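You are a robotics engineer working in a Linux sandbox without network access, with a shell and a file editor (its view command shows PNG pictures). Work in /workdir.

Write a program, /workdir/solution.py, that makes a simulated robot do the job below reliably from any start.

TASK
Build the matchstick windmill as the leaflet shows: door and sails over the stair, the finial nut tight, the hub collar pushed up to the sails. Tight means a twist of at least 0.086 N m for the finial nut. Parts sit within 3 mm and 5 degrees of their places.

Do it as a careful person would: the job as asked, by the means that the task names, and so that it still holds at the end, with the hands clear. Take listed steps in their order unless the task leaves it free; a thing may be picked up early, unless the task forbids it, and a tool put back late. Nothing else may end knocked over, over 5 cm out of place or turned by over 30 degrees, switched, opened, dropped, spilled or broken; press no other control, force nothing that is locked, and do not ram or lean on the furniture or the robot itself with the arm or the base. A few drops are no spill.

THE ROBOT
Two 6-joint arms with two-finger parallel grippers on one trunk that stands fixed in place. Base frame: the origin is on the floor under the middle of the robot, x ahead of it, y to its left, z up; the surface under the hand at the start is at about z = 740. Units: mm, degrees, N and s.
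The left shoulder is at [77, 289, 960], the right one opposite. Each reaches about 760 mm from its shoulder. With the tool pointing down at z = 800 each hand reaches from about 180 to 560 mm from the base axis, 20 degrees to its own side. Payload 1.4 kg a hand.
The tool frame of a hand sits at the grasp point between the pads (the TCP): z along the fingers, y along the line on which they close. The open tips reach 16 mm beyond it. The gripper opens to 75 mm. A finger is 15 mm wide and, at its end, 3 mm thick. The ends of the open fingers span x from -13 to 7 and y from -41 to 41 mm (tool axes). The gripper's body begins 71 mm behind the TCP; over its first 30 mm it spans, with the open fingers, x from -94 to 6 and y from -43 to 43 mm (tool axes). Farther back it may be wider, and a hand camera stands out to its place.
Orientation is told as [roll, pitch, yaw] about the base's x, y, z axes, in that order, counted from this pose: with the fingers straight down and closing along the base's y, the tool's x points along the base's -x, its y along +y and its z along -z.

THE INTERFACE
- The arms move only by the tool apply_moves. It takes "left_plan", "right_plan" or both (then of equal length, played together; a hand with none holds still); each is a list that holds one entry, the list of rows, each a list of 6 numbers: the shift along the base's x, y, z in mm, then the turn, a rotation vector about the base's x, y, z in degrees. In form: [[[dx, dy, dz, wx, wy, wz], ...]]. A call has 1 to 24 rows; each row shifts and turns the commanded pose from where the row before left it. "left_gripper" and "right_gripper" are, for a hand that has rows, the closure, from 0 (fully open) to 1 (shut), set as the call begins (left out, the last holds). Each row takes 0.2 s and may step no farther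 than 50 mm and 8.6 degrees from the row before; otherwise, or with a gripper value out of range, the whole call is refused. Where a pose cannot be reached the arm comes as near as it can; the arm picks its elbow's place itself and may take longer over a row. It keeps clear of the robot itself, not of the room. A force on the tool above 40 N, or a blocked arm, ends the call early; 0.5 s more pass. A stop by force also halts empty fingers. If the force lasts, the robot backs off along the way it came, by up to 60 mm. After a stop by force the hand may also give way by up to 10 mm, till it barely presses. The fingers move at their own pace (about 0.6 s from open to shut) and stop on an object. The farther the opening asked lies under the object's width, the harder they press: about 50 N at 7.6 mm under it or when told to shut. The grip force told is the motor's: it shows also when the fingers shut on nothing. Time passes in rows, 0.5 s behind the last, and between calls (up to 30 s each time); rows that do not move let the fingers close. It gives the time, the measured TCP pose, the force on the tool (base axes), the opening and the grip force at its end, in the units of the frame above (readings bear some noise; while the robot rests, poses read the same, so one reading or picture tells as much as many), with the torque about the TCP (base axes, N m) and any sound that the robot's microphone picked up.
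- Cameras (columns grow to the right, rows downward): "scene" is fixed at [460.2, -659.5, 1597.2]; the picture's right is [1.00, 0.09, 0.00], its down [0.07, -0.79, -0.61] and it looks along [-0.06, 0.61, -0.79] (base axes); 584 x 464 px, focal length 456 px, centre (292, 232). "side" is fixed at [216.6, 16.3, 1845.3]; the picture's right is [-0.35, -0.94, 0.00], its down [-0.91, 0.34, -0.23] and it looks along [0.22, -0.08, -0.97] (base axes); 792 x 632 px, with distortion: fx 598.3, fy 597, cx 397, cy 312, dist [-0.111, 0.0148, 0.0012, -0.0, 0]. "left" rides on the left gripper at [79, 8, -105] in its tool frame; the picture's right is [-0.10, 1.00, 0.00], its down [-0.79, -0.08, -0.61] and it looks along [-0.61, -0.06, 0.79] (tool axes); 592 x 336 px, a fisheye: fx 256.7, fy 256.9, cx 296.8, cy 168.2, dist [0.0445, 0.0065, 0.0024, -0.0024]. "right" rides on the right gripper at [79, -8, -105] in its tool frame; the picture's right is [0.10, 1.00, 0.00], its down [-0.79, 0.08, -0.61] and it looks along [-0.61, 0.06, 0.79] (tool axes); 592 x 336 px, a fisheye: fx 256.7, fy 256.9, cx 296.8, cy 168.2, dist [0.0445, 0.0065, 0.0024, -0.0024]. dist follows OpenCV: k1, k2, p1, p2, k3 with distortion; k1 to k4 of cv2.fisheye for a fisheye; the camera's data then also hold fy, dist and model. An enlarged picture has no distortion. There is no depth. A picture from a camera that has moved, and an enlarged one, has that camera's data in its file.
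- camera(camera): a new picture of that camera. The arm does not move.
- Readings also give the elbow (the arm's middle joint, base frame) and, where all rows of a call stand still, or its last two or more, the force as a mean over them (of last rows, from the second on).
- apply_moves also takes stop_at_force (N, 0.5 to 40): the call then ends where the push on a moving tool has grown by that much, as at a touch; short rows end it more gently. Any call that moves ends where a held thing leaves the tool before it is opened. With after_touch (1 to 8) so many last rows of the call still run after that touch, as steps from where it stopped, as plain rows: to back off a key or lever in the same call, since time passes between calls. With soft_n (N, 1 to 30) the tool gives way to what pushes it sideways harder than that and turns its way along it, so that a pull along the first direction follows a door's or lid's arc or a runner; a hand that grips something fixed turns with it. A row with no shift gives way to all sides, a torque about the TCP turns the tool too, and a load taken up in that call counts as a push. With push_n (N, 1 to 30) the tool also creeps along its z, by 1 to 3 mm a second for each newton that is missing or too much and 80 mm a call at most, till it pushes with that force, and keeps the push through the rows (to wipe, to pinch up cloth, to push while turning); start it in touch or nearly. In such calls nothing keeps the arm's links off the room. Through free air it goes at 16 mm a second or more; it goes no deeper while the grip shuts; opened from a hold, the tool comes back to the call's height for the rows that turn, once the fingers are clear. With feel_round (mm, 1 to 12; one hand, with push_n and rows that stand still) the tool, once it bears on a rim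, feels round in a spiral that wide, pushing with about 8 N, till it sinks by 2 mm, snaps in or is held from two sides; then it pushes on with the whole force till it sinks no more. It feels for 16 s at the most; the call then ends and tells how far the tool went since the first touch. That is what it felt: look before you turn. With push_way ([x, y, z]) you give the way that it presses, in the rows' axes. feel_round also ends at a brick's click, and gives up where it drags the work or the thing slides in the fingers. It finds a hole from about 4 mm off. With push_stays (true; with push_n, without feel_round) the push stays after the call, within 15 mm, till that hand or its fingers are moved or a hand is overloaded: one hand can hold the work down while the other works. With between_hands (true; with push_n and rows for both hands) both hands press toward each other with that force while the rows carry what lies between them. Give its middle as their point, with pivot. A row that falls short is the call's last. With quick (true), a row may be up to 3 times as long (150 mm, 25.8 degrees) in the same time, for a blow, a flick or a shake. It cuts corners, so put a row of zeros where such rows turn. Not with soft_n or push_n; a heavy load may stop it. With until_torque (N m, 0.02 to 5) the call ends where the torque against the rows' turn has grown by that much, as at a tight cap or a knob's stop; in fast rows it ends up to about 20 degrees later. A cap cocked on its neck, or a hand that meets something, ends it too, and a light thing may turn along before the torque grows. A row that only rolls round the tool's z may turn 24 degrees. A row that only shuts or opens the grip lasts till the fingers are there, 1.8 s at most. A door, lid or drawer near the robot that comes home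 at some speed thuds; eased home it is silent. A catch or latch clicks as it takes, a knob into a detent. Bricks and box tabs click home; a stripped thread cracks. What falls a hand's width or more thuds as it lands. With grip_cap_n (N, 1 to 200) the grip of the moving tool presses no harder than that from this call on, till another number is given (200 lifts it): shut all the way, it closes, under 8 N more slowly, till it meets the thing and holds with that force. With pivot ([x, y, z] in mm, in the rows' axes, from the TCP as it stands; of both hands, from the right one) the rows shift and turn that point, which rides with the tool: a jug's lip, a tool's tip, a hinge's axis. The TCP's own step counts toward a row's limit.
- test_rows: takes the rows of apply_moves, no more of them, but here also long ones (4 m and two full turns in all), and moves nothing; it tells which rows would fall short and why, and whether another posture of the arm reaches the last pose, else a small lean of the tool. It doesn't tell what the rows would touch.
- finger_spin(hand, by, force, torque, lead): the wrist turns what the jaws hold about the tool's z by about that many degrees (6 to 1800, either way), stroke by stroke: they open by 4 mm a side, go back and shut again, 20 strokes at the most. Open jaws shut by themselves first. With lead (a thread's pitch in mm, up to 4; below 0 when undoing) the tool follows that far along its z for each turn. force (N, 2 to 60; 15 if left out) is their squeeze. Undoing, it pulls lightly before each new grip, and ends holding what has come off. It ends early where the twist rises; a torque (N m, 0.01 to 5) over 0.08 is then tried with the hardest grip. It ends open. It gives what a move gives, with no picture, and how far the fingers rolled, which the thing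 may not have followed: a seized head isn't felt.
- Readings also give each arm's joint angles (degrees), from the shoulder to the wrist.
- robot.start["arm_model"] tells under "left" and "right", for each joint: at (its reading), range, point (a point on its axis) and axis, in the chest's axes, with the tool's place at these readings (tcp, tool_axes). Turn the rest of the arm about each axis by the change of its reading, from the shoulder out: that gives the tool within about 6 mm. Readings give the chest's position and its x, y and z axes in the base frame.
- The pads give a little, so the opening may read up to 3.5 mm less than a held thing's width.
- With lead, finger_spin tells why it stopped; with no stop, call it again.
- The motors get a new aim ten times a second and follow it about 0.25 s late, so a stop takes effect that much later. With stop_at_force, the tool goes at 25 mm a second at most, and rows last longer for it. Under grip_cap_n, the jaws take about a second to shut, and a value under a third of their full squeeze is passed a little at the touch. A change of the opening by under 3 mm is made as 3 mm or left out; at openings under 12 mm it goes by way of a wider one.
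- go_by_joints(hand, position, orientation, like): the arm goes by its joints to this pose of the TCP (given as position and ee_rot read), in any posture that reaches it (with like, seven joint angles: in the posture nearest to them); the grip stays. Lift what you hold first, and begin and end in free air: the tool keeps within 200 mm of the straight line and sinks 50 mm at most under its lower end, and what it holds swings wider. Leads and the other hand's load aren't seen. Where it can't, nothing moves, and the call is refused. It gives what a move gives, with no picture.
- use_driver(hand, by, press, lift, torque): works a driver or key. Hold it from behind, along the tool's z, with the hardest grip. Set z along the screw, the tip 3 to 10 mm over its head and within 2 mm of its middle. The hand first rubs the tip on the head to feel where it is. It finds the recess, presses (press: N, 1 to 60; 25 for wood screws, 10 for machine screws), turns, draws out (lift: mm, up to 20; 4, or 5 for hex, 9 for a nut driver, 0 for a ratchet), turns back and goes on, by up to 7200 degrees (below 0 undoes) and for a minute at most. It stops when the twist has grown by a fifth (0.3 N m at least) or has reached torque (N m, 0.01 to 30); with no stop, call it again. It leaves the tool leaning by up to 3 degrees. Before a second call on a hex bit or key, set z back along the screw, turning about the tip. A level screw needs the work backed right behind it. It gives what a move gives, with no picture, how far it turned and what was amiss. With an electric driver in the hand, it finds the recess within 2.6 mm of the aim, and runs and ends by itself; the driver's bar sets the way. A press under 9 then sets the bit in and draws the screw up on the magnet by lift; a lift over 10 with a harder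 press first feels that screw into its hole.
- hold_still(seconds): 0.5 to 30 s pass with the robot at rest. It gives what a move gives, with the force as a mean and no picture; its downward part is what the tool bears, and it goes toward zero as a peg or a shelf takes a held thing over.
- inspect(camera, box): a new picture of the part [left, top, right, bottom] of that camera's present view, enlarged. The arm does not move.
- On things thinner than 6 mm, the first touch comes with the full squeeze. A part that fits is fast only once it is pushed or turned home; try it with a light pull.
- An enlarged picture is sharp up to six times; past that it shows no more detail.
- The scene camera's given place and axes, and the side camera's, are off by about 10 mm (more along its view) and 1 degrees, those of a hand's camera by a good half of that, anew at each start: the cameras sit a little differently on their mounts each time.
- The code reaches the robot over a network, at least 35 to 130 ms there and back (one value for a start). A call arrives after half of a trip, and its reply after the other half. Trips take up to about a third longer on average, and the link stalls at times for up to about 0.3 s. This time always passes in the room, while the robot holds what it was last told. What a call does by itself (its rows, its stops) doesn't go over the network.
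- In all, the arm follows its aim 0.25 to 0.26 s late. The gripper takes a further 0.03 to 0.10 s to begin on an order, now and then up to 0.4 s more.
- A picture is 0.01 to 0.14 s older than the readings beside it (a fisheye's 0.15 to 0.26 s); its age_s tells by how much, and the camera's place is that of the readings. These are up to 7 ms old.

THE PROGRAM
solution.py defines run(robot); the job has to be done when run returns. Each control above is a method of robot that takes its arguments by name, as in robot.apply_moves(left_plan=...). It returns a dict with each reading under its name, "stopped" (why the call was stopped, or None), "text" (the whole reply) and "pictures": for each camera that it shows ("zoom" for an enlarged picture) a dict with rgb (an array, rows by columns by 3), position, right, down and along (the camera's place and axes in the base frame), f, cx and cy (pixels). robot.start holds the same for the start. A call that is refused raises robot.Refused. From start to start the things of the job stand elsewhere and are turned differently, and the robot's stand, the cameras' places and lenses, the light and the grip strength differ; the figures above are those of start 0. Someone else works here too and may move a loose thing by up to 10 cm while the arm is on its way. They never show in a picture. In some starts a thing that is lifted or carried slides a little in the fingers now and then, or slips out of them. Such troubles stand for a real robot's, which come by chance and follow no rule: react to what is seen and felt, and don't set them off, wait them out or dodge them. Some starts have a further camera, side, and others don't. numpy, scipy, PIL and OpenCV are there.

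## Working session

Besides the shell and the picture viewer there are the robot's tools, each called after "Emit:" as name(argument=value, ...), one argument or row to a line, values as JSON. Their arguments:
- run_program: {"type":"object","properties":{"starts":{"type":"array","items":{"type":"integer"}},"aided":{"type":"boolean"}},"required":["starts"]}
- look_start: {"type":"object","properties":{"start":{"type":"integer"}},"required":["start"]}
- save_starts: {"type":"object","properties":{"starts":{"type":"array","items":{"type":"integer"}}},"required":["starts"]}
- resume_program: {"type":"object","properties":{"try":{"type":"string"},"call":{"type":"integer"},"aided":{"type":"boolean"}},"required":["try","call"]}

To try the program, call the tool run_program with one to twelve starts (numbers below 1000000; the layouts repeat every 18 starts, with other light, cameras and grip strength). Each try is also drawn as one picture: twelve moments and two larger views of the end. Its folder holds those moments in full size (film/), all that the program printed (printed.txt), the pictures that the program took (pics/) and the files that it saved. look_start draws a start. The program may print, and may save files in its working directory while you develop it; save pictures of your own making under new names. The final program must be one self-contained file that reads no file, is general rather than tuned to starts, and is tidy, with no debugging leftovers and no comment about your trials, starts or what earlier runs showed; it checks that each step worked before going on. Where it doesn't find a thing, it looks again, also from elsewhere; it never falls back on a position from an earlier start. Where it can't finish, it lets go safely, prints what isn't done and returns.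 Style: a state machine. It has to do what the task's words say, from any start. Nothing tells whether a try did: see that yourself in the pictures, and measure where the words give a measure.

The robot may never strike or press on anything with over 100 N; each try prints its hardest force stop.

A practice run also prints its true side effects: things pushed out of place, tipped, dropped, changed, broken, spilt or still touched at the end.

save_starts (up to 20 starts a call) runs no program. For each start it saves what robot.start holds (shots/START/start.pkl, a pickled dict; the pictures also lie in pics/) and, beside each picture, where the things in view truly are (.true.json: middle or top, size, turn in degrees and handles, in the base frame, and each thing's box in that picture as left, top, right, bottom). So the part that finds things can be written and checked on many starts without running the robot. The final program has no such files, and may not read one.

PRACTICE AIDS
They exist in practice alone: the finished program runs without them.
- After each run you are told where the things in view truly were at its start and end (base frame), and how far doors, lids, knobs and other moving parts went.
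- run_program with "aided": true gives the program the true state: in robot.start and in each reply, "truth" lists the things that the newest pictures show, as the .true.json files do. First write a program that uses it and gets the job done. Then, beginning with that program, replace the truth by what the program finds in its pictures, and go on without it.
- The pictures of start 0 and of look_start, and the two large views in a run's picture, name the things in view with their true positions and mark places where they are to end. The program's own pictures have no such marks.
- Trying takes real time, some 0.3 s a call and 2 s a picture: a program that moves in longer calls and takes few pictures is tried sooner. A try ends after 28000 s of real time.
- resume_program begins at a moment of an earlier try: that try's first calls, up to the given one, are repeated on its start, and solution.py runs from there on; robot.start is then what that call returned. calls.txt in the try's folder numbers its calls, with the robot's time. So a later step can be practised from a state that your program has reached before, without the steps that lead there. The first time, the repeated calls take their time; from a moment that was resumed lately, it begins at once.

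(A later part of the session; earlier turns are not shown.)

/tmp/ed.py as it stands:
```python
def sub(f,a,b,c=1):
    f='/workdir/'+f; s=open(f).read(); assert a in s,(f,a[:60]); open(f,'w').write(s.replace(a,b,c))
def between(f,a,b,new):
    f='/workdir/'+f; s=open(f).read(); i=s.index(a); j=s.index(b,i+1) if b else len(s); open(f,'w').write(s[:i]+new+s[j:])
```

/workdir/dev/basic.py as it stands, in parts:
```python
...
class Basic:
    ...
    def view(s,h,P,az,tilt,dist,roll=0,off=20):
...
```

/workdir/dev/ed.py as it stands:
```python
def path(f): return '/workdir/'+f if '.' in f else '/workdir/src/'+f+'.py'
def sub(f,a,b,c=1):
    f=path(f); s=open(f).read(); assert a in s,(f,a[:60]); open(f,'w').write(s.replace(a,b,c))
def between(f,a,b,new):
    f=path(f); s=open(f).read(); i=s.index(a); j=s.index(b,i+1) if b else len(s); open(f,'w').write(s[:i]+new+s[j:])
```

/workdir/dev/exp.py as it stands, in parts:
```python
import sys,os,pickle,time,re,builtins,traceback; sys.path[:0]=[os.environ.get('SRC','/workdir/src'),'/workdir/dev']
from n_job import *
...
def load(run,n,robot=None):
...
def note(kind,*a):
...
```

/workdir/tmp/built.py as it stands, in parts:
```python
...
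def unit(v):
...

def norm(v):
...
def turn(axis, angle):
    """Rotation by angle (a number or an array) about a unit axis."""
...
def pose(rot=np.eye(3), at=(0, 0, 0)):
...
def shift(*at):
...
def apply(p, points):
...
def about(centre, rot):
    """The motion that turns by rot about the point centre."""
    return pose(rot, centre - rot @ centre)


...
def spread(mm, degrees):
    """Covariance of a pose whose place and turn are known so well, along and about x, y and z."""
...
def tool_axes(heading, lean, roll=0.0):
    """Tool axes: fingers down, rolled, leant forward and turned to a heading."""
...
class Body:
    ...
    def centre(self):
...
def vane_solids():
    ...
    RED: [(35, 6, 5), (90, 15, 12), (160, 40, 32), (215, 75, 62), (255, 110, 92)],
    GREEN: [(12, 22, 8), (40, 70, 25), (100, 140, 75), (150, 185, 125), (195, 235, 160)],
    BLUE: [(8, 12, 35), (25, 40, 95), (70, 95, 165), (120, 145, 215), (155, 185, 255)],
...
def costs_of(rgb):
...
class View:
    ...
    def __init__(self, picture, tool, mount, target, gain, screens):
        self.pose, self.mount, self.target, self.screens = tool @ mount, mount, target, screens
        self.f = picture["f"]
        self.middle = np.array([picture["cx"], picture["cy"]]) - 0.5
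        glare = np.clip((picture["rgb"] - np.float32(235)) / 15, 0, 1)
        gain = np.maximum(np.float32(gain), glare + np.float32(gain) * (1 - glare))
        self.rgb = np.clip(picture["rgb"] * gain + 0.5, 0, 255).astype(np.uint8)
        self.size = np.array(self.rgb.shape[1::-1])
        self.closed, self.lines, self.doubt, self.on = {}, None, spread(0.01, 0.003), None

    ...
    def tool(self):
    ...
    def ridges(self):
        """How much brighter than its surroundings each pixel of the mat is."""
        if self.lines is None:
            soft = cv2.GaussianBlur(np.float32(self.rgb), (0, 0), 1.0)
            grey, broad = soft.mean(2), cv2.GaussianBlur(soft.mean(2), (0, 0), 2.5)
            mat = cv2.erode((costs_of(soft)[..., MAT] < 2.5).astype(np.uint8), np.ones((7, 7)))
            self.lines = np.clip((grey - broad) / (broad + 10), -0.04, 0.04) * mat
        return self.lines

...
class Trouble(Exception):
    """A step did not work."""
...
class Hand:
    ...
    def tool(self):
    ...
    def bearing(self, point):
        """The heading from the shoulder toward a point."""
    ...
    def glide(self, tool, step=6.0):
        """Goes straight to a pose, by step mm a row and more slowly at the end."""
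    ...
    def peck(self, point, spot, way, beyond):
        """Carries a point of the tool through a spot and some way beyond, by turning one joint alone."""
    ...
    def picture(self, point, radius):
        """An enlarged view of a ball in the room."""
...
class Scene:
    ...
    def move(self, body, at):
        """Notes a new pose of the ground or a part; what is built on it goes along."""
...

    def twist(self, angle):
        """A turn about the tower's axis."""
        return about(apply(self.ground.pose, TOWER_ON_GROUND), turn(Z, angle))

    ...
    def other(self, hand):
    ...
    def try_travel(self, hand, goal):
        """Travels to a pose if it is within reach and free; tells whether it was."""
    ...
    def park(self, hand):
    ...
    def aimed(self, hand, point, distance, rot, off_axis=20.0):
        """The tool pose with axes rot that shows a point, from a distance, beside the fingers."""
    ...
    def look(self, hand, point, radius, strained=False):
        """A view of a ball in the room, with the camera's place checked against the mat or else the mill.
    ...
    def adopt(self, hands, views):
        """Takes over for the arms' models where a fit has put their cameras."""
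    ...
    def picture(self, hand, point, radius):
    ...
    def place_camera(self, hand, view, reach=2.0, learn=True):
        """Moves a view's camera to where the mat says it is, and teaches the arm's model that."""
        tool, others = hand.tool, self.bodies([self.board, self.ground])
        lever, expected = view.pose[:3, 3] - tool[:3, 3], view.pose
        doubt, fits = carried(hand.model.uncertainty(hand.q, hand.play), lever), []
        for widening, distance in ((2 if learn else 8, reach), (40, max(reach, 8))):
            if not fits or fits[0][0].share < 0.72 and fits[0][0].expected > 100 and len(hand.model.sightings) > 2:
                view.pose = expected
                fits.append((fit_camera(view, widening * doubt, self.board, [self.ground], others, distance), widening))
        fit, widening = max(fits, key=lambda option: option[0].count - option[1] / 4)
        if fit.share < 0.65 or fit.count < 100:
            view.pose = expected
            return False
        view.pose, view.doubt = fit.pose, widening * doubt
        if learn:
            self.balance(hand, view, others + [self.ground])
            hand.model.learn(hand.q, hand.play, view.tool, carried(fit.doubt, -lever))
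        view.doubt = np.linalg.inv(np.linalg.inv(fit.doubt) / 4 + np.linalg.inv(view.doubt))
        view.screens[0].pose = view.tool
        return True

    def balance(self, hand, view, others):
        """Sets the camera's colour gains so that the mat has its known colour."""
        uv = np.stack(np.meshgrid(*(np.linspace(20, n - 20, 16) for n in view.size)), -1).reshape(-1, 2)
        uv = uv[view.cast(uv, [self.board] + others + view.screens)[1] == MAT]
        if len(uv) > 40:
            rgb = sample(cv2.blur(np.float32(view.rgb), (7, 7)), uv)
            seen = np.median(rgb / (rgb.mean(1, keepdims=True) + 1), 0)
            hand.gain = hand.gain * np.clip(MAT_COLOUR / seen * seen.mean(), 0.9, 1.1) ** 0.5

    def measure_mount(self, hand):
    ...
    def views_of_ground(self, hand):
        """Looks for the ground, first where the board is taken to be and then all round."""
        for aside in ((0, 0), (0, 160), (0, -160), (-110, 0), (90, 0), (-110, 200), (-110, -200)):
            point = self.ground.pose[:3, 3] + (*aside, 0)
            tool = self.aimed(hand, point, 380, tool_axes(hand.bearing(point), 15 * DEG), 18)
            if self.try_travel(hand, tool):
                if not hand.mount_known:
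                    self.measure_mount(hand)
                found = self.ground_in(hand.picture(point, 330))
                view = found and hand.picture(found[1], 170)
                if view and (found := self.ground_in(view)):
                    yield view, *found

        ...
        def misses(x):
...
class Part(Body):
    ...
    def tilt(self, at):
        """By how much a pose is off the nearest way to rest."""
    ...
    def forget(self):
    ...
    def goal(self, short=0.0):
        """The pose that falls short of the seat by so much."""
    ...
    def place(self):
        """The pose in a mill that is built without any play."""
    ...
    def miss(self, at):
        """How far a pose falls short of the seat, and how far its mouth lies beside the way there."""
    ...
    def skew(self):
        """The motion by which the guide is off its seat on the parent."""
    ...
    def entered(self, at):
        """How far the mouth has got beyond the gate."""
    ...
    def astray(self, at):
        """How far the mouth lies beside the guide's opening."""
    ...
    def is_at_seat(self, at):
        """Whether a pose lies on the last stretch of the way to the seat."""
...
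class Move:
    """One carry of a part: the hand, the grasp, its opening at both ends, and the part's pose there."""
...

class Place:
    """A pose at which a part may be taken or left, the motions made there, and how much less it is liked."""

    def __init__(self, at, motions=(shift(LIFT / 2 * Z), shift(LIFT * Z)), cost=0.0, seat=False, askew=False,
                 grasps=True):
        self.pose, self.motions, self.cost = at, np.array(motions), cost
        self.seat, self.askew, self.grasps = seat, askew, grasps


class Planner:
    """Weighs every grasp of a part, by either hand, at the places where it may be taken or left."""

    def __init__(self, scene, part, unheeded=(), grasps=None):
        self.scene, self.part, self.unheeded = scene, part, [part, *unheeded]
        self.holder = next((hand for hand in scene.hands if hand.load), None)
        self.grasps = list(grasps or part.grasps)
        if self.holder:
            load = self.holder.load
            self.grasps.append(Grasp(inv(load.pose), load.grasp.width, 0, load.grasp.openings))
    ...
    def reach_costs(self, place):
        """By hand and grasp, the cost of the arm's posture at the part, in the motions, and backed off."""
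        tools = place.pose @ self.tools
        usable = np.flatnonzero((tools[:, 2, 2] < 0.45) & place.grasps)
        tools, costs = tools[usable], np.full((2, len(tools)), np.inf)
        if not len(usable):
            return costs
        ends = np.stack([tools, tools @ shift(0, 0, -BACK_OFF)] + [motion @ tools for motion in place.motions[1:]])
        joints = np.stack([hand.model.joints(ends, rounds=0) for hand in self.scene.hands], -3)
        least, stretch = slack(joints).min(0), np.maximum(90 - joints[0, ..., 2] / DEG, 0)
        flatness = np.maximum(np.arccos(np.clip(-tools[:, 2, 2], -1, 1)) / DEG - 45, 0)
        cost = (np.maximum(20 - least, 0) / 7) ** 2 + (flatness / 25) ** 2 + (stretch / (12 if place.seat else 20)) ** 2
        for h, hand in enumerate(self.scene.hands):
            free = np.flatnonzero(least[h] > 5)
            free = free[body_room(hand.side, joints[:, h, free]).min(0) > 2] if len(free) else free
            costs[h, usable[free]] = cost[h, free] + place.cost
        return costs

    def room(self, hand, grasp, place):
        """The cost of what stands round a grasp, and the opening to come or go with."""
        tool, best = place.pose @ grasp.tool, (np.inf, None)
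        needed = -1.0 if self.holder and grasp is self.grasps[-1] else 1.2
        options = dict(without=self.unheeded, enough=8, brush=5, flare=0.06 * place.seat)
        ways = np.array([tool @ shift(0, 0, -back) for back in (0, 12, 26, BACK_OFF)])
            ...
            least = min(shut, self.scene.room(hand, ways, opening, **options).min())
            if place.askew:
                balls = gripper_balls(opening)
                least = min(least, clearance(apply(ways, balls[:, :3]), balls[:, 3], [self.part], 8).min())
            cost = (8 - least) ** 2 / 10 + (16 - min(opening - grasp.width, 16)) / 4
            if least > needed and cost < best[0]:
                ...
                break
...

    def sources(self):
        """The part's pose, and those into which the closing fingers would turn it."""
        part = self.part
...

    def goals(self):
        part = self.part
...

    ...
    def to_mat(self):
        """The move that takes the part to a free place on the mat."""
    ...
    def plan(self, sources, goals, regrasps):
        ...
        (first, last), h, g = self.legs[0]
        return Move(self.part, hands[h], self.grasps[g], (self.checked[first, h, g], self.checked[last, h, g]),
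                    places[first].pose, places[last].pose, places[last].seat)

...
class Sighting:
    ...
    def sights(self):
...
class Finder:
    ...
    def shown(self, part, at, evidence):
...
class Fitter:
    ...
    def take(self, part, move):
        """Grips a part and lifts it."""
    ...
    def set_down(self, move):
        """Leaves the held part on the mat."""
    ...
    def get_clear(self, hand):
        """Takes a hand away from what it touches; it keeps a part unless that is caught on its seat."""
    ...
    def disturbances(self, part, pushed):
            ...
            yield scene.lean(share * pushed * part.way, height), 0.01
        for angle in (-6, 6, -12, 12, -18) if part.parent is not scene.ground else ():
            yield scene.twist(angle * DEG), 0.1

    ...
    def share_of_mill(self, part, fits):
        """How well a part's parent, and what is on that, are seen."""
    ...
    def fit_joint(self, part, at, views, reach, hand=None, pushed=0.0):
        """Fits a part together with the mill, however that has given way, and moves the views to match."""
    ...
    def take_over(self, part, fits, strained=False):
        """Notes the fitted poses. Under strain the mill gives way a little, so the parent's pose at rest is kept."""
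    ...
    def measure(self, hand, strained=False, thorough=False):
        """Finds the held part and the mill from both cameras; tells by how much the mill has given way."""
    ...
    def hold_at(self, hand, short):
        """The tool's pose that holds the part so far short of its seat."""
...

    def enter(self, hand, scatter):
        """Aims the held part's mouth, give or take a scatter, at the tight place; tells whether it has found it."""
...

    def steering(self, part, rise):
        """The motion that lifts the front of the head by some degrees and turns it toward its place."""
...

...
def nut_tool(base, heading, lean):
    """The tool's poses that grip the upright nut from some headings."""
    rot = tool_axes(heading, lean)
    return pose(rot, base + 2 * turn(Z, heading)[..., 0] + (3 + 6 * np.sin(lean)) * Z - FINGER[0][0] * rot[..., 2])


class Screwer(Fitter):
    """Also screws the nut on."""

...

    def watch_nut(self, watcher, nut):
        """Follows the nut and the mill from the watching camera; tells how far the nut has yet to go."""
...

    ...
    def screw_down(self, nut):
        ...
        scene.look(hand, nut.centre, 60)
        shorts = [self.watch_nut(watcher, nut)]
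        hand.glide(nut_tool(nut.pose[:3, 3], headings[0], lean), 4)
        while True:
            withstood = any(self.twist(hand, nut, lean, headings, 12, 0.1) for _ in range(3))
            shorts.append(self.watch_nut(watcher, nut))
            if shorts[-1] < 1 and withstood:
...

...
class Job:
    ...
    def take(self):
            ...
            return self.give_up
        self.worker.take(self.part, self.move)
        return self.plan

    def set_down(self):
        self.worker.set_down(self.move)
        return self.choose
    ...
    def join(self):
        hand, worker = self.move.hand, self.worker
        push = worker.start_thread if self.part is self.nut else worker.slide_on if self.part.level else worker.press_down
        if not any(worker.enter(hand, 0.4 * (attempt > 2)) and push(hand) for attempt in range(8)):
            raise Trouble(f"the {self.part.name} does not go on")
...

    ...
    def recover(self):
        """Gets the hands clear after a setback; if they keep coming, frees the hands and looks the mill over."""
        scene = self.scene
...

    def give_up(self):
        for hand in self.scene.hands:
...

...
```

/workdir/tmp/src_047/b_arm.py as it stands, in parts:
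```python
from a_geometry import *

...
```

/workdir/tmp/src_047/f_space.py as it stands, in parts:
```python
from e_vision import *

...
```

```bash
cd /workdir && cat src/g_hand.py; grep -n -A10 "^def vane_solids" src/d_kit.py
```

```text
from f_space import *

# ----------------------------------------------------------------------------
# A hand: its moves against the joints' friction, its grip and its camera
# ----------------------------------------------------------------------------

FULL_OPENING = 75.0
PAD = np.array([0.0, 0.0, 10.0])
# For each joint: its dead band by friction, the run-up that it needs, and how its stops scatter.
FRICTION = np.radians([0.35, 1.15, 0.7, 0.65, 0.65, 0.6])
RUN_UP = np.radians([0.6, 1.0, 1.0, 1.2, 0.9, 1.0])
SCATTER = np.radians([0.12, 0.35, 0.35, 0.17, 0.1, 0.2])
# How far it trails its command when it creeps down or up, and what share of a row's step comes on top.
TRAIL = np.radians([[-0.37, -0.62, -0.88, -0.68, -0.62, -0.48], [0.33, 0.72, 0.68, 0.48, 0.55, 0.48]])
DRAG = np.array([0.05, 0.45, 0.1, 0.4, 0.35, 0.35])


class Trouble(Exception):
    """A step did not work."""


class NoWay(Trouble):
    """An arm cannot get to a pose."""


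class Stopped(Trouble):
    """A move ended early."""


class Load:
    """A part in a hand: the grasp that was meant, and the part's pose in the tool's frame."""

    def __init__(self, part, grasp, at):
        self.part, self.grasp, self.pose = part, grasp, at

    def centred(self):
        """The pose with the gripped faces flat on the pads and midway between them."""
        tools = self.pose @ np.array([grasp.tool for grasp in self.part.grasps])
        tool = tools[np.argmax(tools[:, 1, 1] - norm(tools[:, :3, 3]) / 2000)]
        flat = about(PAD, aligning(tool[:3, 1], Y))
        return shift(-(flat @ tool)[1, 3] * Y) @ flat @ self.pose

    def slip(self): return gap(self.centred() @ inv(self.pose) @ shift(PAD), shift(PAD))  #dev


@functools.lru_cache(200)
def gripper_shape(side, opening):
    """Each side has a shape of its own, by which its gripper is told from the other."""
    return Shape(finger_solids(opening) + [PALM], 3, traced=4)


def camera_pose(picture):
    u, _, v = np.linalg.svd(np.c_[picture["right"], picture["down"], picture["along"]])
    return pose(u @ v, picture["position"])


class Hand:
    """One arm with its gripper and camera. Poses are true ones unless they are called read."""

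    def __init__(self, robot, name):
        self.robot, self.name, self.side = robot, name, SIDES[name]
        self.model, self.play = ArmModel(self.side), np.zeros(6)
        self.read(robot.start)
        self.command, self.in_step = self.q.copy(), True
        self.trail = TRAIL.copy()
        self.lens = robot.start["pictures"][name]
        self.read_mount = inv(self.reading) @ camera_pose(self.lens)
        self.mount_error, self.mount_known = np.eye(4), False
        rgb = self.lens["rgb"].reshape(-1, 3) + 1.0
        rgb = rgb[rgb.max(1) > np.percentile(rgb.max(1), 35)]
        self.gain = 1 / np.median(rgb / rgb.mean(1, keepdims=True), 0)
        self.load = None

    def read(self, reply):
        angles = Rotation.from_euler("xyz", reply[f"{self.name}_ee_rot"], degrees=True)
        self.reading = pose(angles.as_matrix() @ DOWN, reply[f"{self.name}_position"])
        self.q = inverse(self.side, self.reading)
        self.opening = reply[f"{self.name}_grip_width"]
        self.force = np.array(reply[f"{self.name}_ft_force"])
        self.reply = reply

    @property
    def tool(self):
        return self.model.true(self.q, self.play)

    @property
    def mount(self):
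        return self.mount_error @ self.read_mount

    def bearing(self, point):
        """The heading from the shoulder toward a point."""
        return np.arctan2(*(point - shoulder(self.side))[1::-1])

    def gripper(self):
        return Body(gripper_shape(self.side, round(self.opening * 4) / 4), self.tool)

    def arm(self, q=None):
        """The beam and the arm's links, from the shoulder out."""
        stand, frames = self.model.ends(self.model.x)[0], links(self.side, self.q if q is None else q)
        return [Body(BEAM, stand @ shift(BEAM_MIDDLE))] + [Body(s, stand @ frames[k]) for k, s in LINK_SHAPES.items()]

    def outline(self):
        return [self.gripper()] + self.arm()[1:]

    # Moves

    def run(self, commands, **options):
        """Plays a list of joint commands, split where one is too long for a row."""
        steps = []
        for before, command in itertools.pairwise([self.command, *commands]):
            steps.extend(joint_line(self.side, before, command, 48))
        for first in range(0, len(steps), 24):
            chunk, before = np.array(steps[first:first + 24]), self.q
            tools = forward(self.side, np.vstack([self.command, chunk]))
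            rows = gaps(tools[:-1], tools[1:]) / np.r_[1, 1, 1, DEG, DEG, DEG]
            self.read(self.robot.apply_moves(**{f"{self.name}_plan": [rows.tolist()]}, **options))
            self.command = chunk[-1]
            self.track_backlash(before, chunk)
            if self.reply["stopped"]:
                self.command = self.q.copy()
                raise Stopped(f"the {self.name} arm was stopped: {self.reply['stopped']}")
            if "out of reach" in self.reply["text"]:
                self.reset()
                raise NoWay(f"the {self.name} arm fell short")

    def reset(self):
        """Sets the commanded pose outright, after a call that has left it somewhere near the hand."""
        self.command, before = self.q.copy(), self.q
        angles = Rotation.from_matrix(self.reading[:3, :3] @ DOWN).as_euler("xyz", degrees=True)
        try:
            self.read(self.robot.go_by_joints(hand=self.name, position=self.reading[:3, 3].tolist(),
                                              orientation=angles.tolist(), like=self.reply[f"{self.name}_joint angles"]))
            self.in_step = True
        except self.robot.Refused:
            self.in_step = False
        self.track_backlash(before, [self.command])

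    def track_backlash(self, before, commands):
        motor = [before]
        for command in commands:
            motor.append(np.clip(motor[-1], command - self.trail[1], command - self.trail[0]))
        steps = np.diff(motor, axis=0)
        made, wanted = self.q - before, motor[-1] - before
        one_way = np.abs(steps).sum(0) < np.abs(wanted) + 0.1 * DEG
        for step in np.where(one_way, made / len(steps), steps):
            self.play = np.clip(self.play + step / ArmModel.BACKLASH, -1, 1)

    def follow(self, path, **options):
        """Goes through joint readings, leading each joint by as much as it trails."""
        way, run, commands = np.zeros(6), np.zeros(6), []
        for step, q in zip(np.diff([self.q, *path], axis=0), path):
            way, run = np.clip(way + step / (0.25 * FRICTION), -1, 1), np.where(run * step < 0, 0, run) + step
            drag = DRAG * np.clip(step, -DEG, DEG)
            commands.append(q + self.trail.mean(0) + way * np.diff(self.trail, axis=0)[0] / 2 + drag)
        self.run(commands, **options)
        for joint in np.flatnonzero((np.abs(run) > 2 * FRICTION) & (np.abs(step) < DEG)):
            k, trailed = int(run[joint] > 0), (self.command - self.q - drag)[joint]
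            self.trail[k, joint] += 0.08 * np.clip(trailed - self.trail[k, joint], -0.4 * DEG, 0.4 * DEG)

    def joints_along(self, tools):
        """Joint readings for a row of poses that begins where the hand is."""
        path, play = self.model.joints(tools, self.play), [self.play]
        for step in np.diff(np.vstack([self.q, path]), axis=0):
            play.append(np.clip(play[-1] + step / ArmModel.BACKLASH, -1, 1))
        return self.model.joints(tools, np.array(play[1:]))

    def glide(self, tool, step=6.0):
        """Goes straight to a pose, by step mm a row and more slowly at the end."""
        way = gap(self.tool, tool)
        near = moved(self.tool, way * max(1 - step / 3 / (norm(way[:3]) + 1e-6), 0))
        self.follow(self.joints_along(np.vstack([straight(self.tool, near, step), straight(near, tool, 1.1)])))

    def peck(self, point, spot, way, beyond):
        """Carries a point of the tool through a spot and some way beyond, by turning one joint alone."""
        driver, rate, rest = self.line_up(point, spot, way)
        command, length = rest.copy(), (spot - apply(self.tool, point)) @ way + beyond
        command[driver] = self.q[driver] + rate * length + np.sign(rate) * FRICTION[driver] * 1.3
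        self.run([*np.linspace(rest, command, 5), command])

    def line_up(self, point, spot, way, tolerance=0.45):
        """Sets two joints so that a turn of a third carries a point of the tool through a spot.

        A joint cannot make a small step, for it sticks and then slips; so it takes a run-up, from
        the side away from the work, until it happens to stop in the right place. Gives the third
        joint and its turn for a millimetre along way.
        """
        slopes = jacobian(self.side, self.q, apply(self.tool, point))[:3].T
        driver = int(np.argmax(np.abs(unit(slopes) @ way) - 0.1 * (norm(slopes) < 300) - (norm(slopes) < 120)))
        pair = list(max(itertools.combinations(np.delete(np.arange(5), driver), 2), key=lambda two: abs(
            np.linalg.det(unit(slopes[[driver, *two]]))) / (norm(slopes) * SCATTER)[list(two)].sum()))
        sides = np.where(slopes @ way > 0, 1.0, -1.0)
        rest, lead = self.q.copy(), FRICTION * 1.25
        for attempt in range(14):
            turns = np.zeros(6)
            for _ in range(2):
                reached = apply(self.model.true(self.q + turns, self.play), point)
                turns[[driver] + pair] += np.linalg.solve(slopes[[driver] + pair].T, spot - reached)
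            across = (slopes - np.outer(slopes @ way / (slopes[driver] @ way), slopes[driver])) * turns[:, None]
            if norm(across.sum(0)) < tolerance * (1 + attempt / 14):
                break
            moving = [j for j in pair if norm(across[j]) > 0.6 * tolerance] or pair
            play = np.where(np.isin(np.arange(6), moving), sides, self.play)
            wanted = self.q + turns + ArmModel.BACKLASH * (play - self.play)
            back, fore = rest.copy(), rest.copy()
            back[moving] = (wanted - sides * (RUN_UP + FRICTION))[moving]
            fore[moving] = (wanted + sides * lead)[moving]
            self.run([back, back, back, fore, fore])
            self.play[moving] = sides[moving]
            lead[moving] += 0.6 * (sides * (wanted - self.q))[moving]
            rest[moving] = (self.q + 0.3 * sides * FRICTION)[moving]
        return driver, 1 / (slopes[driver] @ way), rest

    def grip(self, opening, **options):
        closure = float(np.clip(1 - opening / FULL_OPENING, 0, 1))
        self.run([self.command], **{f"{self.name}_gripper": closure}, **options)

    def squeeze(self, force):
        self.grip(0, grip_cap_n=force)
        if self.reply[f"{self.name}_grasp_force"] < 0.6 * force:
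            self.run([self.command] * 3)

    def back_off(self, distance):
        self.glide(self.tool @ shift(0, 0, -distance))

    # The camera

    def picture(self, point, radius):
        """An enlarged view of a ball in the room."""
        lens, local = self.lens, apply(inv(self.tool @ self.mount), point)
        off = np.arctan2(norm(local[:2]), local[2])
        off *= 1 + sum(k * off ** (2 * n + 2) for n, k in enumerate(lens["dist"]))
        middle = unit(local[:2]) * off * lens["f"] + [lens["cx"], lens["cy"]]
        size = np.array(lens["rgb"].shape[1::-1])
        half = np.clip(np.arctan2(radius, norm(local)) * lens["f"], 50, size[1] / 2)
        middle = np.clip(middle, half, size - half)
        frame = np.r_[middle - half, middle + half].round().astype(int).tolist()
        picture = self.robot.inspect(camera=self.name, box=frame)["pictures"]["zoom"]
        mount = self.mount_error @ inv(self.reading) @ camera_pose(picture)
        mount[:3, 3] = self.mount[:3, 3]
        return View(picture, self.tool, mount, point, self.gain, [self.gripper(), *self.arm()[:3]])
62:def vane_solids():
63-    outline = [(-7.5, 13), (8, 13), (26.5, 27), (26.5, 53), (-7.5, 39)]
64-    return [(np.array([(x, y, z) for x, z in outline for y in (-2.5, 2.5)], float), WOOD),
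65-            box(15, 5, (0, 13), WOOD)]
66-
67-
68-def shaft_solids():
69-    return placed(LAID, [stack(4, [(-45.5, 6), (-44.5, 8), (18, 8), (19, 6)], WOOD),
70-                         stack(4, [(-16, 16), (0, 16)], BROWN)])
71-
72-
```

```bash
cd /workdir && sed -n 1,396p src/k_find.py | awk 'NR>=150'
```

```text
        rests = rests[np.maximum(random.integers(-len(rests) // 3, len(rests), count), 0)]
        poses = pose(turn(Z, random.uniform(0, 2 * np.pi, count)), spots) @ rests
        beyond = np.abs(spots - board)[:, :2] - BOARD_SIZE / 2
        outward = np.eye(3)[beyond.argmax(1)] * np.sign(spots - board)
        tilt = random.uniform(-25, 40, count).clip(0) * DEG * (np.abs(beyond.max(1)) < part.shape.radius + 10)
        poses = part.turned(poses, np.cross(Z, outward) * tilt[:, None])
        own = random.choice(part.skin.samples[part.skin.sample_materials == part.colour], count)
        for _ in range(2):
            points = apply(self.settle(part, poses)[0], own[:, None])[:, 0]
            poses[:, :3, 3] += meet_level(eyes, rays, points[:, 2:]) - points
        return self.settle(part, poses)[0]

    def scores(self, part, evidence, poses):
        odds, shown = sum(e.weigh(part.skin, poses) for e in evidence)
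        inside = self.scene.surroundings.shape.distance(poses[:, :3, 3] - self.scene.board.pose[:3, 3]) < -8
        return np.where(inside, -np.inf, odds / np.maximum(shown, 1))

    def likeliest(self, part, evidence, poses):
        """Improves guesses by the colours alone, and gives the best few that are turned unlike."""
        for width in (1, 0.7, 0.5, 0.35, 0.25, 0.15, 0):
            scores, best = self.scores(part, evidence, poses), []
            for k in np.argsort(-scores)[:300]:
                if len(best) < 7 and all(part.apart(poses[k], poses[b])[1] > 30 for b in best):
                    best.append(k)
            if width:
                steps = self.random.normal(size=(len(best) * 40, 6)) * width
                steps *= self.random.uniform(0.2, 1.2, (len(steps), 1))
                steps *= np.r_[[0.2 * part.shape.radius] * 3, 10 * DEG, 10 * DEG, 20 * DEG]
                tries = shift(steps[:, :3]) @ part.turned(np.repeat(poses[best], 40, 0), steps[:, 3:])
                poses = np.vstack([poses[best], self.settle(part, tries)[0]])
        return [poses[k] for k in best if scores[k] > 0.7 * scores[best[0]] > 0][:4]

    def shown(self, part, at, evidence):
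        return np.array([e.weigh(part.skin, at[None])[1, 0] for e in evidence])

    def showing(self, part, at, evidence):
        """The few views that show most of a part at a pose."""
        shown = self.shown(part, at, evidence)
        return [evidence[k] for k in np.argsort(-shown)[:5] if shown[k] > 0.3]

    def sight_resting(self, part, at, evidence):
        poses, flat = self.settle(part, at[None])
        return Sighting(part, poses[0], LEVEL if flat[0] else LEANING, evidence, self.scene.bodies([part]), 4)

    def best_of(self, part, sightings):
        """The best of some sightings, with its lead over those that are turned otherwise."""
        best = max(sightings, key=lambda s: s.merit)
        best.lead = min([best.merit - s.merit for s in sightings if part.apart(s.pose, best.pose)[1] > 20], default=np.inf)
        return best

    def sight_leaning(self, part, at, evidence):
        return Sighting(part, at, LEANING, evidence, self.scene.bodies([part]), 4)

    def propped(self, part, sighting):
        """A sighting in which the part leans on something unknown, if that fits clearly better."""
        best, hinges = sighting, 9 * DEG * turn(Z, np.arange(6) * 60 * DEG)[:, 0]
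        while best.share < 0.75:
            poses = np.vstack([best.pose[None], part.turned(np.array([best.pose] * len(hinges)), hinges)])
            lowest = apply(poses, part.shape.corners)[..., 2].min(1)
            poses[:, 2, 3] += lowest[0] - lowest
            better = max((self.sight_leaning(part, at, best.evidence) for at in poses), key=lambda s: s.merit)
            if better.merit < best.merit or better.share < best.share + 0.06:
                break
            best = better
        return best if best.share > max(0.55, sighting.share + 0.15) else sighting

    def rivals(self, part, sighting):
        """The sightings of the ways to lie that look much like this one."""
        poses, level = [sighting.pose @ turned for turned in part.lookalikes], part.tilt(sighting.pose) < 2 * DEG
        sight, steepest = self.sight_resting if level else self.sight_leaning, max(part.tilt(sighting.pose), 14 * DEG)
        return [sight(part, at, sighting.evidence) for at in poses if part.tilt(at) < steepest + 4 * DEG]

    def identify(self, part, evidence, near=None):
        """The best sighting of a part in some views, if need be only near a point; None if it is not there."""
        eyes, rays = self.traces(part, evidence)
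        if near is not None:
            close = norm(np.cross(near - eyes, rays)) < part.shape.radius + 10
            eyes, rays = eyes[close], rays[close]
        spots = meet_level(eyes, rays, MAT_HEIGHT + 10)
        for _ in range(5):
            if len(rays) < 12:
                break
            _, cell, crowd = np.unique(spots[:, :2] // 30, axis=0, return_inverse=True, return_counts=True)
            chance = 1 / (crowd[cell.ravel()] + 40.0)
            picked = self.random.choice(len(rays), 700, p=chance / chance.sum())
            poses = self.guesses(part, eyes[picked], rays[picked])
            close = norm(spots - spots[picked[self.scores(part, evidence, poses).argmax()]]) < max(part.shape.radius, 30)
            picked = self.random.choice(np.flatnonzero(close), 600)
            poses = self.likeliest(part, evidence, self.guesses(part, eyes[picked], rays[picked]))
            if poses and (showing := self.showing(part, poses[0], evidence)):
                found = [self.sight_resting(part, at, showing) for at in poses]
                best = self.best_of(part, found)
                if best.colour > 0.6 and (part.handled or near is not None):
                    best = self.propped(part, best)
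                    found = [best] + [s for s in found if part.apart(s.pose, best.pose)[1] > 20]
                if best.share > 0.35:
                    best = self.best_of(part, found + self.rivals(part, best))
                if best.good:
                    return best
            eyes, rays, spots = eyes[~close], rays[~close], spots[~close]
        return None

    def record(self, part, sighting):
        part.pose, part.sighting = sighting.pose, sighting
        part.in_holder = part.holder is not None and part.apart(part.pose, self.scene.board.pose @ part.holder)[0] < 4
        note('seen', part, sighting)  #dev

    def record_all(self, views, wanted=None):
        """Notes every part that is not yet known and shows in some views, the showiest first."""
        evidence = [self.evidence(view, wanted) for view in views]
        order = [part for part in self.scene.parts if part.holder is None or part is wanted]
        for part in 2 * sorted(order, key=lambda part: -part.showiness):
            if part.pose is None and (sighting := self.identify(part, evidence)):
                self.record(part, sighting)
                for e in evidence:
                    e.cover([part])

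    def look_in_holder(self, part):
        """Looks from both sides whether a part stands in its holder."""
        scene, evidence = self.scene, []
        held = Body(part.shape, scene.board.pose @ part.holder)
        hand = scene.hands[int(held.centre[1] < 150)]
        scene.park(scene.other(hand))
        for swing in np.radians([45, -35] + self.random.uniform(-10, 10, 2)):
            with contextlib.suppress(NoWay):
                view = scene.look_along(hand, held.centre, part.shape.radius + 30, turn(Z, swing) @ (0.75, 0, -0.66), 300)
                evidence.append(self.evidence(view, part))
                sighting = Sighting(part, held.pose, spread(1, 2), evidence, scene.bodies([part]), 3)
                note('holder', sighting.share, sighting.colour)  #dev
                if (sighting.good or sighting.sharp and sighting.colour > 0) and part.apart(sighting.pose, held.pose)[0] < 3:
                    self.record(part, sighting)

    def view_of_patch(self, hand, point, swing=0.0):
        self.scene.park(self.scene.other(hand))
        return self.scene.look_along(hand, point, 150, turn(Z, hand.bearing(point) + swing) @ (0.6, 0, -0.8))

    def survey(self, swing=0.0):
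        """Looks the whole table over."""
        views = []
        for hand, (x, y) in itertools.product(self.scene.hands, PATCHES):
            with contextlib.suppress(NoWay):
                views.append(self.view_of_patch(hand, apply(self.scene.board.pose, (x, y * hand.side, 0)), swing))
        self.record_all(views)

    def search(self, part):
        """Looks for a part round where it was last and then all over the table, from changing directions."""
        scene = self.scene
        if part.holder is not None:
            self.look_in_holder(part)
            part.last_place = (scene.board.pose @ part.holder)[:3, 3]
        points = apply(scene.board.pose, [(x, y * side, 0) for side in (1, -1) for x, y in PATCHES])
        if part.last_place is not None:
            points = np.vstack([(*part.last_place[:2], MAT_HEIGHT), points[np.argsort(norm(points - part.last_place))]])
        for swing in np.radians([0, 50, -50] + self.random.uniform(-10, 10, 3)):
            views = []
            for point in points:
                if part.pose is not None:
                    return
                with contextlib.suppress(NoWay):
                    views = views[-3:] + [self.view_of_patch(scene.hands[int(point[1] < 200 * swing)], point, swing)]
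                    self.record_all(views, part)
        if part.pose is None:
            raise Unseen(f"the {part.name} is not to be found")

    def is_clear(self, part):
        """Whether the views so far leave no doubt how a part lies."""
        sighting = part.sighting
        if sighting is None or part.in_holder:
            return True
        sights = sighting.sights()
        return (sighting.lead > 2 and self.shown(part, part.pose, sighting.evidence).max() > 0.7
                and (part.tilt(part.pose) < 2 * DEG or (sights @ sights.T).min() < np.cos(25 * DEG)))

    def view_from_elsewhere(self, part):
        """A close view of a part from a direction unlike those from which it has been seen."""
        scene, options = self.scene, []
        for hand in scene.hands:
            tools, sights = scene.viewpoints(hand, part.centre, (230, 300, 380))
            costs = (4 * (unit(sights) @ part.sighting.sights().T).max(1) + norm(sights) / 300
                     + 3 * (unit(sights)[:, 2] + 0.6) ** 2)
            options.append((np.sort(costs)[:8].mean() if len(costs) else np.inf, hand, tools, costs))
        for _, hand, tools, costs in sorted(options, key=lambda option: option[0]):
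            with contextlib.suppress(NoWay):
                scene.park(scene.other(hand))
                scene.go_to_best(hand, tools, costs, apply(part.pose, part.skin.samples[:12]), [part])
                return scene.look(hand, part.centre, part.shape.radius + 35)
        raise NoWay(f"no camera gets a view of the {part.name}")

    def examine(self, part):
        """Looks at a part from further directions until it is clear how it lies."""
        for _ in range(3):
            if not self.is_clear(part):
                new = self.evidence(self.view_from_elsewhere(part), part)
                stayed = new.weigh(part.skin, part.pose[None])[0, 0] > 0
                sighting = self.identify(part, [new] + part.sighting.evidence[:4 * stayed], part.centre)
                if sighting is None:
                    raise Missing(part)
                self.record(part, sighting)

    def confirm(self, hand, part):
        """Checks and refines a loose part's pose from where a hand is, if the camera has a view of it."""
        evidence = [self.evidence(self.scene.look(hand, part.centre, part.shape.radius + 25), part)]
        doubt = spread(1, 2) if part.in_holder else LEVEL / 3 if part.tilt(part.pose) < 2 * DEG else spread(1.5, 3)
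        sighting = Sighting(part, part.pose, doubt, evidence, self.scene.bodies([part]), 4)
        note('confirm', part, sighting)  #dev
        mm, degrees = part.apart(sighting.pose, part.pose)
        if self.shown(part, part.pose, evidence)[0] < 0.15:
            return
        shown = sighting.sharp or sighting.share > (0.35 if part.in_holder else 0.5) and sighting.colour > 0.2
        if shown and mm < 5 and degrees < 12:
            part.pose = sighting.pose
        elif sighting := self.identify(part, evidence):
            self.record(part, sighting)
            raise Elsewhere(f"the {part.name} lies otherwise than was thought")
        else:
            raise Missing(part)

    def sight_load(self, hand, views, thorough=False):
        """Finds how a part sits in a hand, also after it has slid or turned between the pads."""
        part, tool = hand.load.part, views[0].tool
        evidence, others = [self.evidence(view, part) for view in views], self.scene.bodies([part])
        doubt = oriented(spread([2.5, 0.5, 2.5], [1.2, 5, 1.2]), tool)

        def sight(at, slack=1):
            return Sighting(part, at, carried(doubt * slack, at[:3, 3] - tool[:3, 3]), evidence, others, 3)

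        def departure(poses):
            return norm(gaps(poses @ inv(hand.load.pose), tool[None]) * [1, 1, 1, 30, 30, 30]) / 4

        found = [sight(tool @ hand.load.pose)]
        if found[0].share < 0.6 or not found[0].good:
            slides = np.stack(np.meshgrid(range(-15, 16, 3), 0, range(-15, 22, 3)), -1).reshape(-1, 3)
            poses = (tool @ pose(turn(Y, np.arange(-48, 49, 6) * DEG)[:, None], slides)
                     @ hand.load.pose).reshape(-1, 4, 4)
            scores = sum(e.weigh(part.skin, poses)[0] for e in evidence) / 100 - departure(poses)
            for _ in range(4):
                best = poses[scores.argmax()]
                found.append(sight(best, 4))
                scores[norm(gaps(poses, best[None]) * [1, 1, 1, 30, 30, 30]) < 7] = -np.inf
        best = max(found, key=lambda s: s.merit - departure(s.pose[None])[0])
        if thorough:
            rival = max([sight(best.pose @ turned) for turned in part.lookalikes] + [best], key=lambda s: s.merit)
            best = rival if rival.merit > best.merit + 2 else best
        note('load', part, best, tool @ hand.load.pose, len(found))  #dev
        if not best.sharp and (best.share < 0.35 or best.colour < 0):
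            raise Unseen(f"the {part.name} is not seen in the hand")
        hand.load.pose = inv(tool) @ best.pose
```

```bash
cd /workdir && cat > tmp/e1.py <<'EOF'
import sys; sys.path.insert(0,'/workdir/dev')
from ed import *
# 1 askew
sub('a_geometry','return pose(rot, centre - rot @ centre)','return pose(rot, centre - (rot @ centre[..., None])[..., 0])')
between('j_plan','class Place:','class Planner:','''class Place:
    """A pose at which a part may be taken or left, the motions made there, and how much less it is liked.

    The fingers may come askew by a rotation; as they close, they turn the part.
    """

    def __init__(self, at, motions=(shift(LIFT / 2 * Z), shift(LIFT * Z)), cost=0.0, seat=False, askew=None,
                 grasps=True):
        self.pose, self.motions, self.cost = at, np.array(motions), cost
        self.seat, self.askew, self.grasps = seat, askew, grasps

    def tools(self, grasped):
        """The tool's poses for one or more grasps, given in the part's frame."""
        tools = self.pose @ grasped
        return tools if self.askew is None else about((tools @ shift(PAD))[..., :3, 3], self.askew) @ tools


''')
sub('j_plan','tools = place.pose @ self.tools\n        usable','tools = place.tools(self.tools)\n        usable')
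sub('j_plan','tool, best = place.pose @ grasp.tool, (np.inf, None)\n        needed = -1.0 if self.holder and grasp is self.grasps[-1] else 1.2',
 'tool, best = place.tools(grasp.tool), (np.inf, None)\n        needed, wanted = (-1.0, -1.0) if self.holder and grasp is self.grasps[-1] else (0.0, 1.2)')
sub('j_plan','if place.askew:','if place.askew is not None:')
sub('j_plan','cost = (8 - least) ** 2 / 10 + (16 - min(opening - grasp.width, 16)) / 4','cost = (8 - least) ** 2 / 10 + (16 - min(opening - grasp.width, 16)) / 4 + 25 * (least < wanted)')
between('j_plan','''        """The part's pose, and those into''','    def goals','''        """The ways to take the part where it is: squarely, or askew if it lies free on the table."""
        part = self.part
        lift = part.lift(part.pose)[:3, 3]
        places = [Place(part.pose, (shift(lift / 2), shift(lift)))]
        if part.pose[2, 3] < MAT_HEIGHT + 30 and not part.in_holder and not part.is_at_seat(part.pose):
            widths = np.array([grasp.width for grasp in self.grasps])
            places += [Place(part.pose, cost=abs(angle) / 2.5, askew=turn(Z, angle * DEG),
                             grasps=(widths < 20) | (abs(angle) < 15)) for angle in (-20, -10, 10, 20)]
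            thin = widths < 8
            hinge = np.cross(Z, (part.pose @ self.tools[thin.argmax()])[:3, 1])
            places += [Place(part.pose, cost=abs(angle) / 1.5, askew=turn(unit(hinge), angle * DEG), grasps=thin)
                       for angle in (-12, 12) if thin.any() and norm(hinge) > 0.9]
        return places

''')
sub('j_plan','''        return Move(self.part, hands[h], self.grasps[g], (self.checked[first, h, g], self.checked[last, h, g]),
                    places[first].pose, places[last].pose, places[last].seat)''',
'''        source = None if places[first].pose is None else places[first].tools(self.tools[g]) @ inv(self.tools[g])
        return Move(self.part, hands[h], self.grasps[g], (self.checked[first, h, g], self.checked[last, h, g]),
                    source, places[last].pose, places[last].seat)''')
# 2 vane
between('d_kit','def vane_solids','def shaft_solids','''def vane_solids():
    blade = [(-7.5, 13), (8, 13), (26.5, 27), (26.5, 51.7), (-7.5, 37.7)]
    edging = [(26.5, 51.7), (26.5, 53), (-7.5, 39), (-7.5, 37.7)]
    return [(np.array([(x, y, z) for x, z in outline for y in (-2.5, 2.5)], float), material)
            for outline, material in ((blade, WOOD), (edging, RED))] + [box(15, 5, (0, 13), WOOD)]


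''')
sub('k_find','''        sights = sighting.sights()
        return (sighting.lead > 2 and self.shown(part, part.pose, sighting.evidence).max() > 0.7
                and (part.tilt(part.pose) < 2 * DEG or (sights @ sights.T).min() < np.cos(25 * DEG)))''',
'''        sights, plain = sighting.sights(), part.tilt(part.pose) < 2 * DEG and not part.handled
        return (sighting.lead > 2 and self.shown(part, part.pose, sighting.evidence).max() > 0.7
                and (plain or (sights @ sights.T).min() < np.cos(25 * DEG)))''')
# 4 colours
sub('e_vision','(195, 235, 160)],','(195, 235, 160), (232, 252, 200)],')
between('e_vision','        glare = np.clip(','    @property','''        self.raw, self.size = picture["rgb"], np.array(picture["rgb"].shape[1::-1])
        self.doubt, self.on = spread(0.01, 0.003), None
        self.develop(gain)

    def develop(self, gain):
        """Applies the colour gains; what is overexposed is not darkened."""
        glare = np.clip((self.raw - np.float32(235)) / 15, 0, 1)
        gain = np.maximum(np.float32(gain), glare + np.float32(gain) * (1 - glare))
        self.rgb = np.clip(self.raw * gain + 0.5, 0, 255).astype(np.uint8)
        self.closed, self.lines = {}, None

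''')
sub('e_vision','(costs_of(soft)[..., MAT] < 2.5)','(costs_of(soft)[..., [MAT, TABLE]].min(2) < 2.5)')
sub('h_scene','''        lever, expected = view.pose[:3, 3] - tool[:3, 3], view.pose
''','''        self.balance(hand, view, others + [self.ground])
        lever, expected = view.pose[:3, 3] - tool[:3, 3], view.pose
''')
sub('h_scene','''            self.balance(hand, view, others + [self.ground])
            hand.model.learn''','''            hand.model.learn''')
sub('h_scene','''            hand.gain = hand.gain * np.clip(MAT_COLOUR / seen * seen.mean(), 0.9, 1.1) ** 0.5
''','''            hand.balanced += 1
            hand.gain = hand.gain * np.clip(MAT_COLOUR / seen * seen.mean(), 0.87, 1.15) ** max(1 / hand.balanced, 0.3)
            view.develop(hand.gain)
''')
sub('g_hand','self.gain = 1 / np.median(rgb / rgb.mean(1, keepdims=True), 0)','self.gain, self.balanced = 1 / np.median(rgb / rgb.mean(1, keepdims=True), 0), 0')
# 5
sub('h_scene','''            tool = self.aimed(hand, point, 380, tool_axes(hand.bearing(point), 15 * DEG), 18)
            if self.try_travel(hand, tool):''','''            tools = self.aimed(hand, point, 380, tool_axes(hand.bearing(point), np.radians([15, 30, 45])), 18)
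            if any(self.try_travel(hand, tool) for tool in tools):''')
# 6
between('l_work','    def enter(self','    def steering','''    def enter(self, hand, misses):
        """Aims the held part's mouth at the tight place; tells whether it has found it.

        The aim allows for the misses of earlier tries, to which that of this try is added.
        """
        part = hand.load.part
        for hover in (4.5, 7, 9):
            hand.glide(part.skew() @ self.hold_at(hand, part.depth + hover), 3)
            if part.entered(hand.tool @ hand.load.pose) < part.gate - part.depth - 2:
                break
        self.measure(hand)
        gate = apply(part.skew() @ part.goal(part.gate - (0.7 if part.level else 0.3)), part.mouth)
        way = (part.skew() @ part.parent.pose)[:3, :3] @ part.way
        aside = 0.4 * (len(misses) > 2) * self.finder.random.normal(size=3) - sum(misses) / (len(misses) + 1.5)
        spot = gate + aside - (aside @ way) * way
        hand.peck(apply(hand.load.pose, part.mouth), spot, way, 4.5)
        misses.append(np.zeros(3))
        note('peck', part.entered(hand.tool @ hand.load.pose), hand.force)  #dev
        if not part.level and 0 < part.entered(hand.tool @ hand.load.pose) < 3.5:
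            hand.glide(self.hold_at(hand, part.gate - 6), 2)
        if part.entered(hand.tool @ hand.load.pose) < (-1 if part.level else 1):
            return False
        self.measure(hand, strained=True)
        note('entered', part.entered(part.pose), part.astray(part.pose))  #dev
        misses[-1] = np.clip(apply(part.pose, part.mouth) - spot, -3, 3)
        return part.entered(part.pose) > 1.5 or part.level and part.astray(part.pose) < 1.25

''')
sub('n_job','''        hand, worker = self.move.hand, self.worker
        push = worker.start_thread if self.part is self.nut else worker.slide_on if self.part.level else worker.press_down
        if not any(worker.enter(hand, 0.4 * (attempt > 2)) and push(hand) for attempt in range(8)):''',
'''        hand, worker, misses = self.move.hand, self.worker, []
        push = worker.slide_on if self.part.level else worker.press_down
        push = worker.start_thread if self.part is self.nut else push
        if not any(worker.enter(hand, misses) and push(hand) for _ in range(8)):''')
# 7
between('m_screw','''    rot = tool_axes(heading, lean)''','class Screwer','''    rot = tool_axes(heading, lean)
    return pose(rot, base + 3 * Z - rot @ (6, 0, FINGER[0][0]))


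''')
between('m_screw','    def watch_nut','    def twist','''    def watch_nut(self, hand, nut, heading, lean):
        """Follows the nut and the mill from the other camera; tells how far the nut has yet to go."""
        watcher = self.scene.other(hand)
        hand.glide(nut_tool(nut.pose[:3, 3], heading, lean) @ shift(0, 0, -24))
        views = [self.scene.look(watcher, nut.parent.pose[:3, 3] + 25 * Z, 75)]
        fits = self.fit_joint(nut, nut.pose, views, 4)
        if self.share_of_mill(nut, fits) < 0.35:
            raise Trouble("the mill is not seen under the finial nut")
        self.take_over(nut, fits)
        self.scene.adopt([watcher], views)
        short = np.clip(nut.miss(nut.pose)[0], 0, nut.depth)
        nut.pose = nut.goal(short)
        hand.glide(nut_tool(nut.pose[:3, 3], heading, lean), 4)
        return short

''')
sub('m_screw','''        shorts = [self.watch_nut(watcher, nut)]
        hand.glide(nut_tool(nut.pose[:3, 3], headings[0], lean), 4)
''','''        shorts = [self.watch_nut(hand, nut, headings[0], lean)]
''')
sub('m_screw','shorts.append(self.watch_nut(watcher, nut))','shorts.append(self.watch_nut(hand, nut, headings[0], lean))')
sub('l_work','for angle in (-6, 6, -12, 12, -18) if','for angle in (-6, 6, -12, 12, -18, 18, -24, 24) if')
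between('n_job','''        """Gets the hands clear after a setback''','    def give_up','''        """Gets the hands clear after a setback and looks the mill over; if setbacks keep coming, begins afresh."""
        scene, part, afresh = self.scene, self.part, self.setbacks[self.part] % 3 == 0
        if self.move:
            self.move.part.shunned.append((self.move.hand, self.move.grasp))
            self.move = None
        for hand in sorted(scene.hands, key=lambda hand: hand.load is not None):
            with contextlib.suppress(Trouble):
                self.worker.get_clear(hand)
        holder = next((hand for hand in scene.hands if hand.load), None)
        if holder:
            with contextlib.suppress(NoWay):
                scene.park(scene.other(holder))
            if not afresh:
                return self.choose
            self.worker.set_down(Planner(scene, holder.load.part).to_mat())
        elif afresh and part and not part.built:
            part.forget()
        return self.review if self.parts[0].built else self.choose

''')
# 8
sub('n_job','''        self.worker.take(self.part, self.move)
        return self.plan''','''        try:
            self.worker.take(self.part, self.move)
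        except Elsewhere:
            return self.choose
        return self.plan''')
EOF
python3 tmp/e1.py && cat dev/t44.py | head -40; sed -n 1,200p dev/exp.py | grep -n "def \|'grid\|view.fit" 
```

```text
import pickle,numpy as np
np.set_printoptions(precision=1,suppress=True,linewidth=200)
F=[]
for run in ('047_start39','047_start47'):
    D=pickle.load(open(f'/workdir/tmp/grid_{run}.pkl','rb')); S=np.zeros((2,85)); N=np.zeros((2,85))
    for n,ax,loc,s,px,sh in D:
        k=np.where(ax==0,np.round((150+loc[:,0])/10),np.round((420-loc[:,1])/10)).astype(int)
        ref=s[(ax==0)&(k%5!=0)]
        if len(ref)<20: continue
        np.add.at(S,(ax,k),s); np.add.at(N,(ax,k),ref.mean())
    f=S/np.maximum(N,1e-9); F.append(f); print(f[0,:30]); print(f[1,:84])
f=np.mean(F,0); print(''.join(str(int(np.clip(round(2.5*v),0,9))) for v in f[1,1:84]))
pickle.dump(f,open('/workdir/tmp/finger.pkl','wb'))
# model: a line of the texture that is 1024 px long
5:def fmt(g): return '[%.1f %.1f %.1f|%.1f %.1f %.1f]'%(*g[:3],*(g[3:]/DEG))
8:def w(*a):
12:    def __init__(s,robot,n=0): s.robot=robot; s.n=n; s.start=robot.start; s.Refused=robot.Refused; G.rec=s
13:    def __getattr__(s,name):
15:        def call(**k):
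27:def overlay(view,bodies,others,name):
32:def cams(V): return 'cam '+' '.join('%.2f/%d'%(v.fit.share,v.fit.count) for v in V)
34:def snapshot(job):
42:def save(job,tag):
48:    def __init__(s): s.start=pickle.load(open('/workdir/shots/0/start.pkl','rb'))
49:def load(run,n,robot=None):
53:def restore(job,d,lens,robot):
63:def note(kind,*a):
99:def start_no(): return int(re.search(r'start(\d+)',os.getcwd()).group(1))
100:def seed(S,i):
103:def drive(robot,resume=None,stop=None,before=None):
116:    def __init__(s,run,n): s.run=run; s.n=n; s.start=None
117:    def __getattr__(s,name):
118:        def call(**k):
126:def replay(run,n,until=1e9,state=None,stop=None):
```

```bash
cd /workdir && cat dev/t42.py; sed -n '/^def drive/,$p' dev/exp.py; cat dev/t33.py
```

```text
from exp import *
import exp
old=Scene.place_camera
def pc(self,hand,view,reach=2.0,learn=True):
    e=view.pose; r=old(self,hand,view,reach,learn); f=view.fit
    if r:
        g=Grid(view,self.board,self.bodies([self.board])+view.screens); s=g.profiles(view,np.zeros(1))[:,0]
        loc=apply(inv(self.board.pose),g.points); out=[]
        for ax,way in ((0,-1),(1,1)):
            ph=np.round((BOARD_SIZE[ax]/2-way*loc[:,ax])/10).astype(int)%5
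            out.append(' '.join('%4.1f'%(1000*s[(g.axis==ax)&(ph==k)].mean()) if ((g.axis==ax)&(ph==k)).sum()>2 else '   -' for k in range(5)))
        print('PC',G.rec.n,hand.name[0],'%.2f/%d'%(f.share,f.count),' | '.join(out),'d %.1f'%norm(gap(e@inv(view.mount),f.pose@inv(view.mount))[:3]))
    return r
Scene.place_camera=pc; G.pics=False
replay(sys.argv[1],int(sys.argv[2]),int(sys.argv[3]))
def drive(robot,resume=None,stop=None,before=None):
    G.stop=stop
    try:
        if resume: job,state=load(*resume,robot)
        else: job=Job(Rec(robot)); state=None
        G.job=job
        if before: state=before(job) or state
        job.run(state)
    except Done: print('stopped at',G.last,job.part and job.part.name)
    except Exception: t=traceback.format_exc(); w(t); print(''.join(t.splitlines(True)[-5:]))
    print('calls',G.rec.n,'%.0fs'%(time.time()-G.t0))
class Replay:
    Refused=KeyError
    def __init__(s,run,n): s.run=run; s.n=n; s.start=None
    def __getattr__(s,name):
        def call(**k):
            s.n+=1; f=f'/workdir/runs/{s.run}/r/{s.n:04d}.pkl'
            if not os.path.exists(f) or s.n>G.until: raise Done
            nm,kk,d=pickle.load(open(f,'rb'))
            if nm!=name: print('diverged at',s.n,nm,name); raise Done
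            for p in d['pictures'].values(): p['rgb']=cv2.imdecode(p['rgb'],1)
            return d
        return call
def replay(run,n,until=1e9,state=None,stop=None):
    """runs the job offline from checkpoint n on the recorded replies"""
    G.offline=True; G.until=until; G.stop=stop; job,st=load(run,n,Replay(run,n))
    try: job.run(getattr(job,state) if state else st)
    except Done: pass
    return job
from exp import *
G.pics=len(sys.argv)>4
replay(sys.argv[1],int(sys.argv[2]),int(sys.argv[3]))
```

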